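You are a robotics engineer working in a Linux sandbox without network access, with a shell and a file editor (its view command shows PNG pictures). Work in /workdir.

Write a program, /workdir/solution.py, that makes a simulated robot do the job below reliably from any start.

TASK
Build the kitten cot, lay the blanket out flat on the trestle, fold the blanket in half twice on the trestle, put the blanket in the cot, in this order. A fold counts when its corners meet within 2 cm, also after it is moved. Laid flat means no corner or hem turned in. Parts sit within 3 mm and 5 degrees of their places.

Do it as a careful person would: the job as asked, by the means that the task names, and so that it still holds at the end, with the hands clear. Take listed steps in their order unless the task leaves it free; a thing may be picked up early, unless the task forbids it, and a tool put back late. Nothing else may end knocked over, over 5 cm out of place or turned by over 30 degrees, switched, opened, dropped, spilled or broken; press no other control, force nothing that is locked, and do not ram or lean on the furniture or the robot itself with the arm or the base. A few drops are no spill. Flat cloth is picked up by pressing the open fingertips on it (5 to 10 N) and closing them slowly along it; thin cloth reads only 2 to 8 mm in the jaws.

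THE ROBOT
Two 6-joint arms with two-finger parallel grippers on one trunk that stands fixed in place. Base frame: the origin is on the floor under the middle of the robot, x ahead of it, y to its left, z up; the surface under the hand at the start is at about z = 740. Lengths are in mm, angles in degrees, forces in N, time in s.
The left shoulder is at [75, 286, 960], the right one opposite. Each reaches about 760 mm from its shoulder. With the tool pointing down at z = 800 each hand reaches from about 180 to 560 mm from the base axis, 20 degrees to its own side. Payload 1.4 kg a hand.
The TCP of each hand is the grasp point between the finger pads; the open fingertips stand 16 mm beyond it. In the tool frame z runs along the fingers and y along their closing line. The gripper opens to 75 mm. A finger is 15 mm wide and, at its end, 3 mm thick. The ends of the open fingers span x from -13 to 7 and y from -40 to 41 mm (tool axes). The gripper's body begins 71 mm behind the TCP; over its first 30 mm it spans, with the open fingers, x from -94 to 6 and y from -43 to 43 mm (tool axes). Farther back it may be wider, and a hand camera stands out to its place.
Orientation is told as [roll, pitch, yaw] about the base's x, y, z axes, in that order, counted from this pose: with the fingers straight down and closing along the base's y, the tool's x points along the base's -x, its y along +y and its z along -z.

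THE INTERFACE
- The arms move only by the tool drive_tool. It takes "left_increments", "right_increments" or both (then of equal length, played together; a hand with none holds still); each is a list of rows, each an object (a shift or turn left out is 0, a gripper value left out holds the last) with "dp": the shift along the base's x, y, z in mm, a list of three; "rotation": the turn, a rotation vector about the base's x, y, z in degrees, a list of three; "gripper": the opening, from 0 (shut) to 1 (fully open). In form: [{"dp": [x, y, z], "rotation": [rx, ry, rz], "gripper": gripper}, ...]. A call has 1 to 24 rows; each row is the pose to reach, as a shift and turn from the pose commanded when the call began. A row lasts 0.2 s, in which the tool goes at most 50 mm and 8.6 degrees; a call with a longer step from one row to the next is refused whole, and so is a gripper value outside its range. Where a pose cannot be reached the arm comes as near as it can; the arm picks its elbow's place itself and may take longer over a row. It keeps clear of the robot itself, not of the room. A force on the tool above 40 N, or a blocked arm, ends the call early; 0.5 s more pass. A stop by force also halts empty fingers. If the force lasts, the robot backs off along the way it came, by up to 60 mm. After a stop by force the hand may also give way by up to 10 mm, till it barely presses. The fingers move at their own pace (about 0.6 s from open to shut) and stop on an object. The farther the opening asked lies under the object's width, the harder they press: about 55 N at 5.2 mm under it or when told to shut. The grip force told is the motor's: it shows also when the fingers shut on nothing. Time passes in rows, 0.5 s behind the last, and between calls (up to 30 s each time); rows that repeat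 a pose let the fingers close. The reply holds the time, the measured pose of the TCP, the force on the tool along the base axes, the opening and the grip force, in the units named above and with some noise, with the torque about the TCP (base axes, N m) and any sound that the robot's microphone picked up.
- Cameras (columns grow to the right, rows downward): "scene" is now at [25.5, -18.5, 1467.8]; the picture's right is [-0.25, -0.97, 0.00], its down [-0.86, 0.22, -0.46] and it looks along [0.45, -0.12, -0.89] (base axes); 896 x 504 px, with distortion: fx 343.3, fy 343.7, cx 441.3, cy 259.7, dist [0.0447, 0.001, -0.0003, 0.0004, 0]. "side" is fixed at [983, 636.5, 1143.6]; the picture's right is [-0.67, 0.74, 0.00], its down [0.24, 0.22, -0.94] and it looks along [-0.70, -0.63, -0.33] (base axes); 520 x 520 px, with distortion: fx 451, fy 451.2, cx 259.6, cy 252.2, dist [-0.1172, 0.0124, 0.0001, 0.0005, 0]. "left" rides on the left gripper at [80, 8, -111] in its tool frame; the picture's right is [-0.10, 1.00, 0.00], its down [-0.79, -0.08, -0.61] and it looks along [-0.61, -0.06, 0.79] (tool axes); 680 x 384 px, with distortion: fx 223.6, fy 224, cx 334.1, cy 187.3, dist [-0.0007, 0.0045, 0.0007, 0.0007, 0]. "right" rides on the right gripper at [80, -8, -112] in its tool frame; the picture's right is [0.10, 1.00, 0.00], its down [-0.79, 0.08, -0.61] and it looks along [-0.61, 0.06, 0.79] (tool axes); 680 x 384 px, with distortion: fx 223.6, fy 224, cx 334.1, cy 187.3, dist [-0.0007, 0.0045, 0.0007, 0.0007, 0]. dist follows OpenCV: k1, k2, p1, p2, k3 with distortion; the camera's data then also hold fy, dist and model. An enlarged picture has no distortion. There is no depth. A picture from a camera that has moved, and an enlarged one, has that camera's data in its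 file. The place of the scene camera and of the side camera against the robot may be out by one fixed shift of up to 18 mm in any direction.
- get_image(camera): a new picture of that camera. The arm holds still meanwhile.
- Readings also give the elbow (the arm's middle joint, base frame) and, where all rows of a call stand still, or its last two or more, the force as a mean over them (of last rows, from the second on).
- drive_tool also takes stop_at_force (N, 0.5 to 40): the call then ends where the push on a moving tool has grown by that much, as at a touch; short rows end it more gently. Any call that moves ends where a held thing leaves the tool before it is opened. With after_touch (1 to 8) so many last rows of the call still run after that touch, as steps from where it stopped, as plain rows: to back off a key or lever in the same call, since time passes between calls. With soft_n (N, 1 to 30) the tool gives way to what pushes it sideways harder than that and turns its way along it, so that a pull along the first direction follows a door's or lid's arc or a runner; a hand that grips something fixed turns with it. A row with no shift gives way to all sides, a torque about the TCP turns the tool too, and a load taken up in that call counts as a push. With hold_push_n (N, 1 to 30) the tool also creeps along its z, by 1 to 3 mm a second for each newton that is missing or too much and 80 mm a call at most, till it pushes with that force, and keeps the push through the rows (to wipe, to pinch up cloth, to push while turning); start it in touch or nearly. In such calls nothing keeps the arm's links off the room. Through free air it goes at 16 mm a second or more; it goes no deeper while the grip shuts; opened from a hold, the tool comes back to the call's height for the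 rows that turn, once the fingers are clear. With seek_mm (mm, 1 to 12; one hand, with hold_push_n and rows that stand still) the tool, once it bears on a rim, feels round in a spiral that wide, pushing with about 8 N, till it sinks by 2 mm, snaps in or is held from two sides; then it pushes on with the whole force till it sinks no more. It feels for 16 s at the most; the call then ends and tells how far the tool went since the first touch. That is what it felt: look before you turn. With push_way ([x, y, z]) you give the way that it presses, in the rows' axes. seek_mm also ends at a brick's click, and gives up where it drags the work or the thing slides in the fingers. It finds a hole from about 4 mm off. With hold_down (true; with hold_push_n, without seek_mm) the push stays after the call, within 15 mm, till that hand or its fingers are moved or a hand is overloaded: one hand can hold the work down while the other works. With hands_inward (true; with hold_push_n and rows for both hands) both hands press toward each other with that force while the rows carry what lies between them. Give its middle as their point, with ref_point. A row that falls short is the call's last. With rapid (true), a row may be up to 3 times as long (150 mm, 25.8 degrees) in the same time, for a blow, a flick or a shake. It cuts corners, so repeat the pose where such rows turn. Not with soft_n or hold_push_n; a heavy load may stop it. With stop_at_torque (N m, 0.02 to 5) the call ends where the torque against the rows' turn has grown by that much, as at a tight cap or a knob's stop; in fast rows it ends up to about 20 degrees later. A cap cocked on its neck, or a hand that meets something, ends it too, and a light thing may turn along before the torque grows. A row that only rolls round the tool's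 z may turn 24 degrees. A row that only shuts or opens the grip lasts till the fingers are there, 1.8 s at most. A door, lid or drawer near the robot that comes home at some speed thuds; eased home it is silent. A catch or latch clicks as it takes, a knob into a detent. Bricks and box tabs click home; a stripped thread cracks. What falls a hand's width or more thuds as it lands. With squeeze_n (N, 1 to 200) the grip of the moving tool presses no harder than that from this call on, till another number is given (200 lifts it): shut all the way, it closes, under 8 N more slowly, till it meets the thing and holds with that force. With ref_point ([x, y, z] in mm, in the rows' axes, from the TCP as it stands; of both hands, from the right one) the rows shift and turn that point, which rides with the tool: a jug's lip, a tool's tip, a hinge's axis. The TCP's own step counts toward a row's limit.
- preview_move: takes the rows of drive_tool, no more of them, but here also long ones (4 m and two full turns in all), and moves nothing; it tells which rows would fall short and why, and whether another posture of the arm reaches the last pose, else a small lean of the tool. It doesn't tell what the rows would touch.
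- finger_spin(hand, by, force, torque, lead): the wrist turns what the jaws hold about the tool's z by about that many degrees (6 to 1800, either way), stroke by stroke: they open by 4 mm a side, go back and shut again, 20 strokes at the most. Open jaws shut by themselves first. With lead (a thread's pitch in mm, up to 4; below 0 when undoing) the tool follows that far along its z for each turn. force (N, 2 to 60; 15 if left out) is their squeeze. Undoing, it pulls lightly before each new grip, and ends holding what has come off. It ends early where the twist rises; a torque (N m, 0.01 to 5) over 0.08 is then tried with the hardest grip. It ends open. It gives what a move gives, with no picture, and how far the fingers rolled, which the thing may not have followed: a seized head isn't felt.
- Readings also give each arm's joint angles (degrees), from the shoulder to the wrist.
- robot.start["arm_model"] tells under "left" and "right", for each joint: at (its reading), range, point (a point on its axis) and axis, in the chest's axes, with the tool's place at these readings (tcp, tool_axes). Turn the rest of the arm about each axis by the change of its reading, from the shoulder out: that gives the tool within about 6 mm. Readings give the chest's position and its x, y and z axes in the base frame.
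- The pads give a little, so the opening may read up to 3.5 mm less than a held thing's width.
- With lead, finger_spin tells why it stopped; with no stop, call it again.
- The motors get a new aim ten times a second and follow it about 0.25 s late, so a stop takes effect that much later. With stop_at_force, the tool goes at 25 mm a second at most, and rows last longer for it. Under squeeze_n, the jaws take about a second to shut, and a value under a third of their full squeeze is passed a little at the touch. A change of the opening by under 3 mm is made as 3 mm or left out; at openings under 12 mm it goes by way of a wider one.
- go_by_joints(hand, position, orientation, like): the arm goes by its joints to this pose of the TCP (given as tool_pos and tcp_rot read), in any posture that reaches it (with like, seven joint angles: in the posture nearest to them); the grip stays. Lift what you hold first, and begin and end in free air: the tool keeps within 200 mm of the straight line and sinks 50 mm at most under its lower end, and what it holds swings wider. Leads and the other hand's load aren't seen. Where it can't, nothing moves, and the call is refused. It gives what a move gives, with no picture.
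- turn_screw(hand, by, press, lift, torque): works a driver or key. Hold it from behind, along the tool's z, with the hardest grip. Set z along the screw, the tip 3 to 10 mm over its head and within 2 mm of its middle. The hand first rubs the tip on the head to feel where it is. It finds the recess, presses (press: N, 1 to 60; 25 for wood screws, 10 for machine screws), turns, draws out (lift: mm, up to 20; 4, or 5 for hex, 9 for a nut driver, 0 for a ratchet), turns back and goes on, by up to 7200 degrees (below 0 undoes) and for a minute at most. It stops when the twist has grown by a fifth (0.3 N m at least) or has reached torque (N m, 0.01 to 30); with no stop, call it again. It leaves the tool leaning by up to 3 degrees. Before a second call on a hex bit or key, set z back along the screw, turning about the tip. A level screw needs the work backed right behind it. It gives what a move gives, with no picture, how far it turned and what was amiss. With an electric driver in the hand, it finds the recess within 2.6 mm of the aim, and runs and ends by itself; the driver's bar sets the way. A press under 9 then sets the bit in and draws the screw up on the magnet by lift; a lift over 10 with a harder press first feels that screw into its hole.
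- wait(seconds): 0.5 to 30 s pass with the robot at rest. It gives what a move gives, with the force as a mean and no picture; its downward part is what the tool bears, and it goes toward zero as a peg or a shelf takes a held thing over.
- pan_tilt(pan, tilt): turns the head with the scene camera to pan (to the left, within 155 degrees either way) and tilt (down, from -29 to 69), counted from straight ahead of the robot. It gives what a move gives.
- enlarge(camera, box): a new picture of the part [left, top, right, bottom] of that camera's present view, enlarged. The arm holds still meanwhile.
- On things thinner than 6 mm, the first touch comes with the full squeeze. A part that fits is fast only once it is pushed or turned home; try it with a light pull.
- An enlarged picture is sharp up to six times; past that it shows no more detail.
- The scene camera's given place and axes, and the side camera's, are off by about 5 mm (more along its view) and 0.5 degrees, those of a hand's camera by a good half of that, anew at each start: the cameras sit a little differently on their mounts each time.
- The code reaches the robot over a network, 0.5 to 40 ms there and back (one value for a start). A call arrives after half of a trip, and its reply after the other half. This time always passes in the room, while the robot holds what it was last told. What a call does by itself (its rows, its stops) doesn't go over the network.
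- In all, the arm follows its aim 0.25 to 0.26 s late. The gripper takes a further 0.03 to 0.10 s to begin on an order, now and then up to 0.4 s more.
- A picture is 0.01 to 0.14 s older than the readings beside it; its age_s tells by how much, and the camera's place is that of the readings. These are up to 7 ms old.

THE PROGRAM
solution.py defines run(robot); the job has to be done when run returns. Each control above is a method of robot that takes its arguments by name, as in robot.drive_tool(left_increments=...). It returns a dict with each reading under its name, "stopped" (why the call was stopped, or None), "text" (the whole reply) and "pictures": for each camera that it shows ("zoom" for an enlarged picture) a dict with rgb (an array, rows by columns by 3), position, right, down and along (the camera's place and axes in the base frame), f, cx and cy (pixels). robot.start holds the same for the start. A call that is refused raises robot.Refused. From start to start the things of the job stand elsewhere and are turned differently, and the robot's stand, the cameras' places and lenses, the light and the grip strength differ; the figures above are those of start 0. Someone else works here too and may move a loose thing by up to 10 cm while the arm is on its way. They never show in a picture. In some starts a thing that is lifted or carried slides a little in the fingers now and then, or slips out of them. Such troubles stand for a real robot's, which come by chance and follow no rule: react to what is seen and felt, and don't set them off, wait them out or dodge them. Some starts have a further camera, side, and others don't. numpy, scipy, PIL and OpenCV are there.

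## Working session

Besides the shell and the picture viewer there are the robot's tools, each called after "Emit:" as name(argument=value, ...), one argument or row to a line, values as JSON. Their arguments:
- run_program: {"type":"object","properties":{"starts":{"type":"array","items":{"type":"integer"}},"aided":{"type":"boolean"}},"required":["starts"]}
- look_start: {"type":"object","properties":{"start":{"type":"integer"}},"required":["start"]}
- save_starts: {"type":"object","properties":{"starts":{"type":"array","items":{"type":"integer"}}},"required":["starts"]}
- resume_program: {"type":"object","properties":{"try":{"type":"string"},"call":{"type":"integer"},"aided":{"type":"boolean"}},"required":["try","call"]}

Start 0 reads:
t: 0.0
left_tool_pos: [267.2, 63.9, 982.1]
left_tcp_rot: [-0.8, -0.9, -0.2]
left_contact_force: [0.8, 0.1, 0.1]
left_ft_torque: [-0.01, 0.01, 0.0]
left_finger_gap: 75.0
left_grasp_force: 0.0
left_joint angles: [43.2, 14.9, 0.0, 87.1, 76.9, 90.1, 43.1]
left_elbow: [124.2, 239.8, 1215.0]
right_tool_pos: [289.7, -165.7, 979.6]
right_tcp_rot: [0.1, 0.3, -0.1]
right_contact_force: [0.2, -0.2, -0.1]
right_ft_torque: [-0.02, 0.03, 0.03]
right_finger_gap: 75.0
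right_grasp_force: 0.0
right_joint angles: [26.0, 7.3, 0.0, 97.0, 75.9, 89.8, 26.1]
right_elbow: [107.9, -276.9, 1222.1]
chest position: [0.0, 0.2, 960.2]
chest axes: [[1.0, -0.0004, 0.0], [0.0004, 1.0, 0.0], [0.0, 0.0, 1.0]]
head pan, tilt: [-14.5, 62.4]
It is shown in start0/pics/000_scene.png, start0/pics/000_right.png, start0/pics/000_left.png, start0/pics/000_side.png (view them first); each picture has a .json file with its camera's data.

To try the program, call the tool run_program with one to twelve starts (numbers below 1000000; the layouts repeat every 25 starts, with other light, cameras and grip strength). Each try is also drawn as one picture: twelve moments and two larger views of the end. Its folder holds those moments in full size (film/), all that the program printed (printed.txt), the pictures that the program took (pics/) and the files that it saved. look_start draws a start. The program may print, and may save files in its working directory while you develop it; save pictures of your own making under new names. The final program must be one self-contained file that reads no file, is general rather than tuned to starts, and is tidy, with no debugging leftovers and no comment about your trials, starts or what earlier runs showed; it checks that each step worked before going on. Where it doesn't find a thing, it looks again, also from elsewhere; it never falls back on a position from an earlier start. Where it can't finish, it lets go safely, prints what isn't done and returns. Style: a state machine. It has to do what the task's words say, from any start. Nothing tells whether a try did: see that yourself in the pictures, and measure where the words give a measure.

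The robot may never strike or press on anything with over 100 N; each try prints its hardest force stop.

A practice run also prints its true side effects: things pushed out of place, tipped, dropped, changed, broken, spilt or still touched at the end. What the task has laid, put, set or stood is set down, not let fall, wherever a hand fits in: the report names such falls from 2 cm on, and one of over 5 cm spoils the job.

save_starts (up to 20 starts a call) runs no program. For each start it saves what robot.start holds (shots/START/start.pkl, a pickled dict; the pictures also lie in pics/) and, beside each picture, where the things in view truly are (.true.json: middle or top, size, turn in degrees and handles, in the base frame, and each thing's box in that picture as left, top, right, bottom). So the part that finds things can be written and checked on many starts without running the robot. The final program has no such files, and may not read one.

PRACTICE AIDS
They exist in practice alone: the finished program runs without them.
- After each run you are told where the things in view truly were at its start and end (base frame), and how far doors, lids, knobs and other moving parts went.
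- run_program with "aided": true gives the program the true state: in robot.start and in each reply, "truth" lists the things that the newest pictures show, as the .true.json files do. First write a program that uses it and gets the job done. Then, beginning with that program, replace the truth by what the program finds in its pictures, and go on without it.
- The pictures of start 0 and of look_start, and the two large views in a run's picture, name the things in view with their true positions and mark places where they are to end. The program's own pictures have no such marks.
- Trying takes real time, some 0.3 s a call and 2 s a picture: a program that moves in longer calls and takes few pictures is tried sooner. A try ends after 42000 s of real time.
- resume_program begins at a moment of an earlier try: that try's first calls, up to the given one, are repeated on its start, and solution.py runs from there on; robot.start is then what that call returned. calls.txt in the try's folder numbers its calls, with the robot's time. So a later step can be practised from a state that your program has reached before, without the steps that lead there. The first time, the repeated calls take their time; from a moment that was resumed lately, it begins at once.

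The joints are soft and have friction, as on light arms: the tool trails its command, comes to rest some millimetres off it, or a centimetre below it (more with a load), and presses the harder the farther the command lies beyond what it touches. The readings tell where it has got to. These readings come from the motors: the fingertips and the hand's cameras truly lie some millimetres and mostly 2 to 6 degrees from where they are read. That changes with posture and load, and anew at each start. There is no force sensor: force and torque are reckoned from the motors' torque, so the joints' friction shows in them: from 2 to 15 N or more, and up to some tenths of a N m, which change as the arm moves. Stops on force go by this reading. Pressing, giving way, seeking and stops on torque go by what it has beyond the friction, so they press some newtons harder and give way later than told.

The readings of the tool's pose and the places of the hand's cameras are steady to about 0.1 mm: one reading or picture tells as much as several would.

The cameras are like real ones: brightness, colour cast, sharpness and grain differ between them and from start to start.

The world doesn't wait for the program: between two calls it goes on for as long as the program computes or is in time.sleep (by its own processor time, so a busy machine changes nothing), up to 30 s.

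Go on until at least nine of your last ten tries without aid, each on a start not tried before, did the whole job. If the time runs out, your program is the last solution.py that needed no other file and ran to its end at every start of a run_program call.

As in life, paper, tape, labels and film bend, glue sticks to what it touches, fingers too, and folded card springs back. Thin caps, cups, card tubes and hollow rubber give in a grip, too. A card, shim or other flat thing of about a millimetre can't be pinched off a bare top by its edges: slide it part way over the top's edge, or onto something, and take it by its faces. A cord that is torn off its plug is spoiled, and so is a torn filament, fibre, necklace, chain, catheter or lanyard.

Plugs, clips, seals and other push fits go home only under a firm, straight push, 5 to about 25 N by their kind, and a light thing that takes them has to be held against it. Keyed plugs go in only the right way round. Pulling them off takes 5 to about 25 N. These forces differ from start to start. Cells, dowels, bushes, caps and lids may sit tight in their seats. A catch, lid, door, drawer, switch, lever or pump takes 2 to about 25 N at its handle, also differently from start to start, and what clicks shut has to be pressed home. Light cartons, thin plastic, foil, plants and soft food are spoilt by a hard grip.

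```bash
cd /workdir; ls -laR . | head -50; cat start0/pics/*.json; nproc; free -g; python3 -V
```

```text
.:
total 16
drwxr-xr-x  4 agent agent 4096 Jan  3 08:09 .
drwxr-xr-x 22 root  root  4096 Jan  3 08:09 ..
drwxr-xr-x  2 agent agent 4096 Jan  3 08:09 pics
drwxr-xr-x  3 agent agent 4096 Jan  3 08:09 start0

./pics:
total 8
drwxr-xr-x 2 agent agent 4096 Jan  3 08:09 .
drwxr-xr-x 4 agent agent 4096 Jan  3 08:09 ..

./start0:
total 12
drwxr-xr-x 3 agent agent 4096 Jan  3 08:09 .
drwxr-xr-x 4 agent agent 4096 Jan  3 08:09 ..
drwxr-xr-x 2 agent agent 4096 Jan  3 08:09 pics

./start0/pics:
total 1748
drwxr-xr-x 2 agent agent   4096 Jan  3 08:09 .
drwxr-xr-x 3 agent agent   4096 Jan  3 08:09 ..
-rw-r--r-- 1 agent agent    273 Jan  1  1970 000_left.json
-rw-r--r-- 1 agent agent 404195 Jan  1  1970 000_left.png
-rw-r--r-- 1 agent agent    274 Jan  1  1970 000_right.json
-rw-r--r-- 1 agent agent 360214 Jan  1  1970 000_right.png
-rw-r--r-- 1 agent agent    272 Jan  1  1970 000_scene.json
-rw-r--r-- 1 agent agent 602550 Jan  1  1970 000_scene.png
-rw-r--r-- 1 agent agent    273 Jan  1  1970 000_side.json
-rw-r--r-- 1 agent agent 390475 Jan  1  1970 000_side.png
{"position": [184.8, 74.1, 1092.4], "right": [0.0993, 0.9949, -0.013], "down": [0.7765, -0.0693, 0.6263], "along": [0.6223, -0.0723, -0.7795], "f": 223.6, "cx": 334.1, "cy": 187.3, "fy": 224.0, "dist": [-0.0007, 0.0045, 0.0007, 0.0007, 0], "model": "radial", "age_s": 0.08}{"position": [210.5, -173.2, 1091.8], "right": [-0.097, 0.9952, 0.0019], "down": [0.7893, 0.0758, 0.6094], "along": [0.6064, 0.0607, -0.7929], "f": 223.6, "cx": 334.1, "cy": 187.3, "fy": 224.0, "dist": [-0.0007, 0.0045, 0.0007, 0.0007, 0], "model": "radial", "age_s": 0.104}{"position": [25.5, -18.5, 1467.8], "right": [-0.2508, -0.968, 0.0], "down": [-0.8578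, 0.2223, -0.4634], "along": [0.4486, -0.1162, -0.8862], "f": 343.3, "cx": 441.3, "cy": 259.7, "fy": 343.7, "dist": [0.0447, 0.001, -0.0003, 0.0004, 0], "model": "radial", "age_s": 0.082}{"position": [983.0, 636.5, 1143.6], "right": [-0.6697, 0.7426, 0.0], "down": [0.2437, 0.2198, -0.9446], "along": [-0.7015, -0.6326, -0.3282], "f": 451.0, "cx": 259.6, "cy": 252.2, "fy": 451.2, "dist": [-0.1172, 0.0124, 0.0001, 0.0005, 0], "model": "radial", "age_s": 0.08}2
               total        used        free      shared  buff/cache   available
Mem:               3           0           3           0           0           3
Swap:              0           0           0
Python 3.13.15
```

View /workdir/start0/pics/000_scene.png

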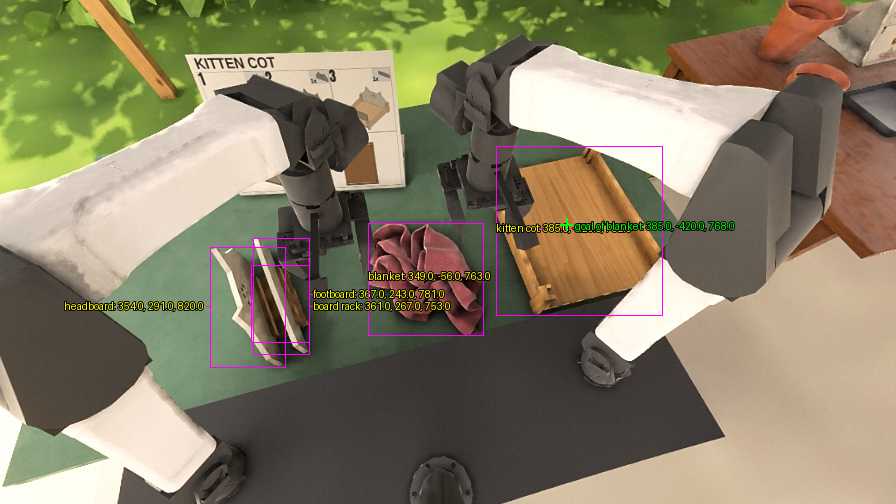

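View /workdir/start0/pics/000_right.png

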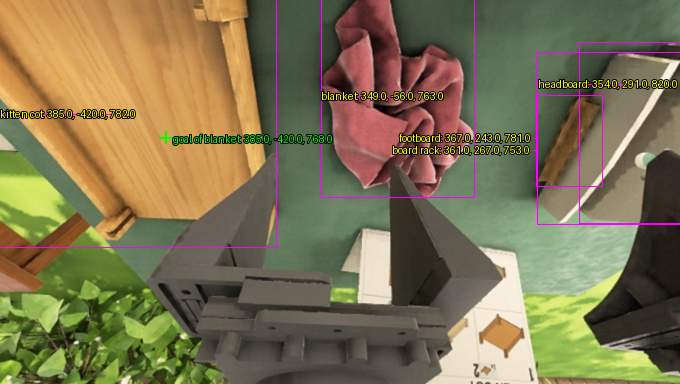

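View /workdir/start0/pics/000_left.png

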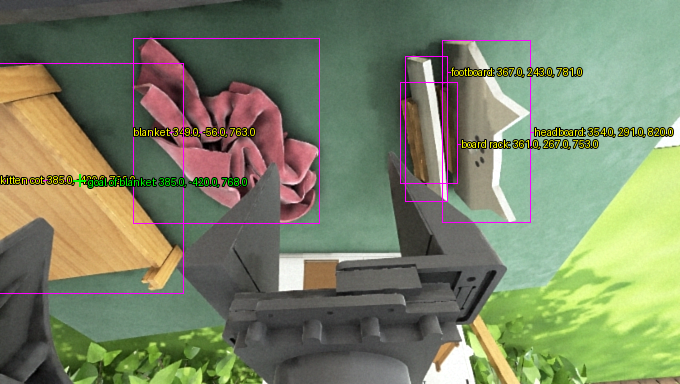

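View /workdir/start0/pics/000_side.png

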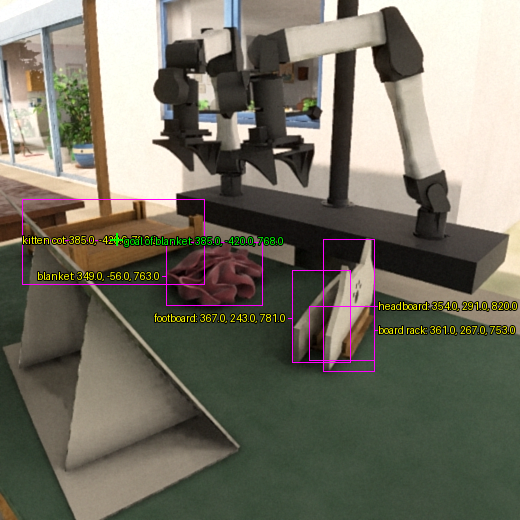

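Emit:
save_starts(
  starts=[0,1,2,3,4,5,6,7,8,9,10,11,12,13,14,15,16,17,18,19],
)

```text
shots/0: start.pkl, pics/000_scene.true.json, pics/000_right.true.json, pics/000_left.true.json, pics/000_side.true.json
shots/1: start.pkl, pics/000_scene.true.json, pics/000_right.true.json, pics/000_left.true.json, pics/000_side.true.json
shots/2: start.pkl, pics/000_scene.true.json, pics/000_right.true.json, pics/000_left.true.json, pics/000_side.true.json
shots/3: start.pkl, pics/000_scene.true.json, pics/000_right.true.json, pics/000_left.true.json, pics/000_side.true.json
shots/4: start.pkl, pics/000_scene.true.json, pics/000_right.true.json, pics/000_left.true.json, pics/000_side.true.json
shots/5: start.pkl, pics/000_scene.true.json, pics/000_right.true.json, pics/000_left.true.json, pics/000_side.true.json
shots/6: start.pkl, pics/000_scene.true.json, pics/000_right.true.json, pics/000_left.true.json, pics/000_side.true.json
shots/7: start.pkl, pics/000_scene.true.json, pics/000_right.true.json, pics/000_left.true.json, pics/000_side.true.json
shots/8: start.pkl, pics/000_scene.true.json, pics/000_right.true.json, pics/000_left.true.json, pics/000_side.true.json
shots/9: start.pkl, pics/000_scene.true.json, pics/000_right.true.json, pics/000_left.true.json, pics/000_side.true.json
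shots/10: start.pkl, pics/000_scene.true.json, pics/000_right.true.json, pics/000_left.true.json, pics/000_side.true.json
shots/11: start.pkl, pics/000_scene.true.json, pics/000_right.true.json, pics/000_left.true.json, pics/000_side.true.json
shots/12: start.pkl, pics/000_scene.true.json, pics/000_right.true.json, pics/000_left.true.json, pics/000_side.true.json
shots/13: start.pkl, pics/000_scene.true.json, pics/000_right.true.json, pics/000_left.true.json, pics/000_side.true.json
shots/14: start.pkl, pics/000_scene.true.json, pics/000_right.true.json, pics/000_left.true.json, pics/000_side.true.json
shots/15: start.pkl, pics/000_scene.true.json, pics/000_right.true.json, pics/000_left.true.json, pics/000_side.true.json
shots/16: start.pkl, pics/000_scene.true.json, pics/000_right.true.json, pics/000_left.true.json, pics/000_side.true.json
shots/17: start.pkl, pics/000_scene.true.json, pics/000_right.true.json, pics/000_left.true.json, pics/000_side.true.json
shots/18: start.pkl, pics/000_scene.true.json, pics/000_right.true.json, pics/000_left.true.json, pics/000_side.true.json
shots/19: start.pkl, pics/000_scene.true.json, pics/000_right.true.json, pics/000_left.true.json, pics/000_side.true.json
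```

```bash
cd /workdir; ls -R shots/0; cat shots/0/pics/*scene*.true.json; pip list 2>/dev/null
```

```text
shots/0:
pics
start.pkl

shots/0/pics:
000_left.json
000_left.png
000_left.true.json
000_right.json
000_right.png
000_right.true.json
000_scene.json
000_scene.png
000_scene.true.json
000_side.json
000_side.png
000_side.true.json
{"time_s": 0.0, "things": [{"name": "headboard", "centre": [354.0, 291.0, 820.0], "size": [268.0, 9.0, 149.0], "yaw": 15.0, "tilt": 0, "foot_top_z": [746.0, 895.0], "box": [210, 247, 285, 367]}, {"name": "footboard", "centre": [367.0, 243.0, 781.0], "size": [268.0, 9.0, 70.0], "yaw": 15.0, "tilt": 0, "foot_top_z": [746.0, 816.0], "box": [253, 238, 309, 354]}, {"name": "blanket", "centre": [349.0, -56.0, 763.0], "corners": [[295.0, -177.0, 763.0], [473.0, 3.0, 785.0], [357.0, 62.0, 752.0], [186.0, -128.0, 744.0]], "top_z": 807.0, "own_corners": [[323.0, 18.0, 747.0], [434.0, 46.0, 752.0], [327.0, -59.0, 794.0], [191.0, -143.0, 743.0]], "lies_open": 0.22, "box": [368, 223, 483, 335]}, {"name": "trestle", "top": [530.0, 0.0, 740.0], "size": [1380.0, 740.0], "yaw": -90.0}, {"name": "cot", "top": [385.0, -420.0, 768.0], "size": [266.0, 328.0], "yaw": -90.0}, {"name": "board rack", "centre": [361.0, 267.0, 753.0], "size": [160.0, 94.0, 26.0], "yaw": 15.0, "tilt": 0, "foot_top_z": [740.0, 766.0], "box": [251, 265, 309, 342]}, {"name": "kitten cot", "centre": [385.0, -420.0, 782.0], "size": [298.0, 376.0, 85.0], "yaw": -90.0, "tilt": 0, "foot_top_z": [740.0, 825.0], "box": [496, 146, 662, 315]}]}
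```

Emit:
save_starts(
  starts=[20,21,22,23,24,25,26,27,28,29,30,31,32,33,34,35,36,37,38,39],
)

```text
shots/20: start.pkl, pics/000_scene.true.json, pics/000_right.true.json, pics/000_left.true.json, pics/000_side.true.json
shots/21: start.pkl, pics/000_scene.true.json, pics/000_right.true.json, pics/000_left.true.json, pics/000_side.true.json
shots/22: start.pkl, pics/000_scene.true.json, pics/000_right.true.json, pics/000_left.true.json, pics/000_side.true.json
shots/23: start.pkl, pics/000_scene.true.json, pics/000_right.true.json, pics/000_left.true.json, pics/000_side.true.json
shots/24: start.pkl, pics/000_scene.true.json, pics/000_right.true.json, pics/000_left.true.json, pics/000_side.true.json
shots/25: start.pkl, pics/000_scene.true.json, pics/000_right.true.json, pics/000_left.true.json, pics/000_side.true.json
shots/26: start.pkl, pics/000_scene.true.json, pics/000_right.true.json, pics/000_left.true.json, pics/000_side.true.json
shots/27: start.pkl, pics/000_scene.true.json, pics/000_right.true.json, pics/000_left.true.json, pics/000_side.true.json
shots/28: start.pkl, pics/000_scene.true.json, pics/000_right.true.json, pics/000_left.true.json, pics/000_side.true.json
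shots/29: start.pkl, pics/000_scene.true.json, pics/000_right.true.json, pics/000_left.true.json, pics/000_side.true.json
shots/30: start.pkl, pics/000_scene.true.json, pics/000_right.true.json, pics/000_left.true.json, pics/000_side.true.json
shots/31: start.pkl, pics/000_scene.true.json, pics/000_right.true.json, pics/000_left.true.json, pics/000_side.true.json
shots/32: start.pkl, pics/000_scene.true.json, pics/000_right.true.json, pics/000_left.true.json, pics/000_side.true.json
shots/33: start.pkl, pics/000_scene.true.json, pics/000_right.true.json, pics/000_left.true.json, pics/000_side.true.json
shots/34: start.pkl, pics/000_scene.true.json, pics/000_right.true.json, pics/000_left.true.json, pics/000_side.true.json
shots/35: start.pkl, pics/000_scene.true.json, pics/000_right.true.json, pics/000_left.true.json, pics/000_side.true.json
shots/36: start.pkl, pics/000_scene.true.json, pics/000_right.true.json, pics/000_left.true.json, pics/000_side.true.json
shots/37: start.pkl, pics/000_scene.true.json, pics/000_right.true.json, pics/000_left.true.json, pics/000_side.true.json
shots/38: start.pkl, pics/000_scene.true.json, pics/000_right.true.json, pics/000_left.true.json, pics/000_side.true.json
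shots/39: start.pkl, pics/000_scene.true.json, pics/000_right.true.json, pics/000_left.true.json, pics/000_side.true.json
```

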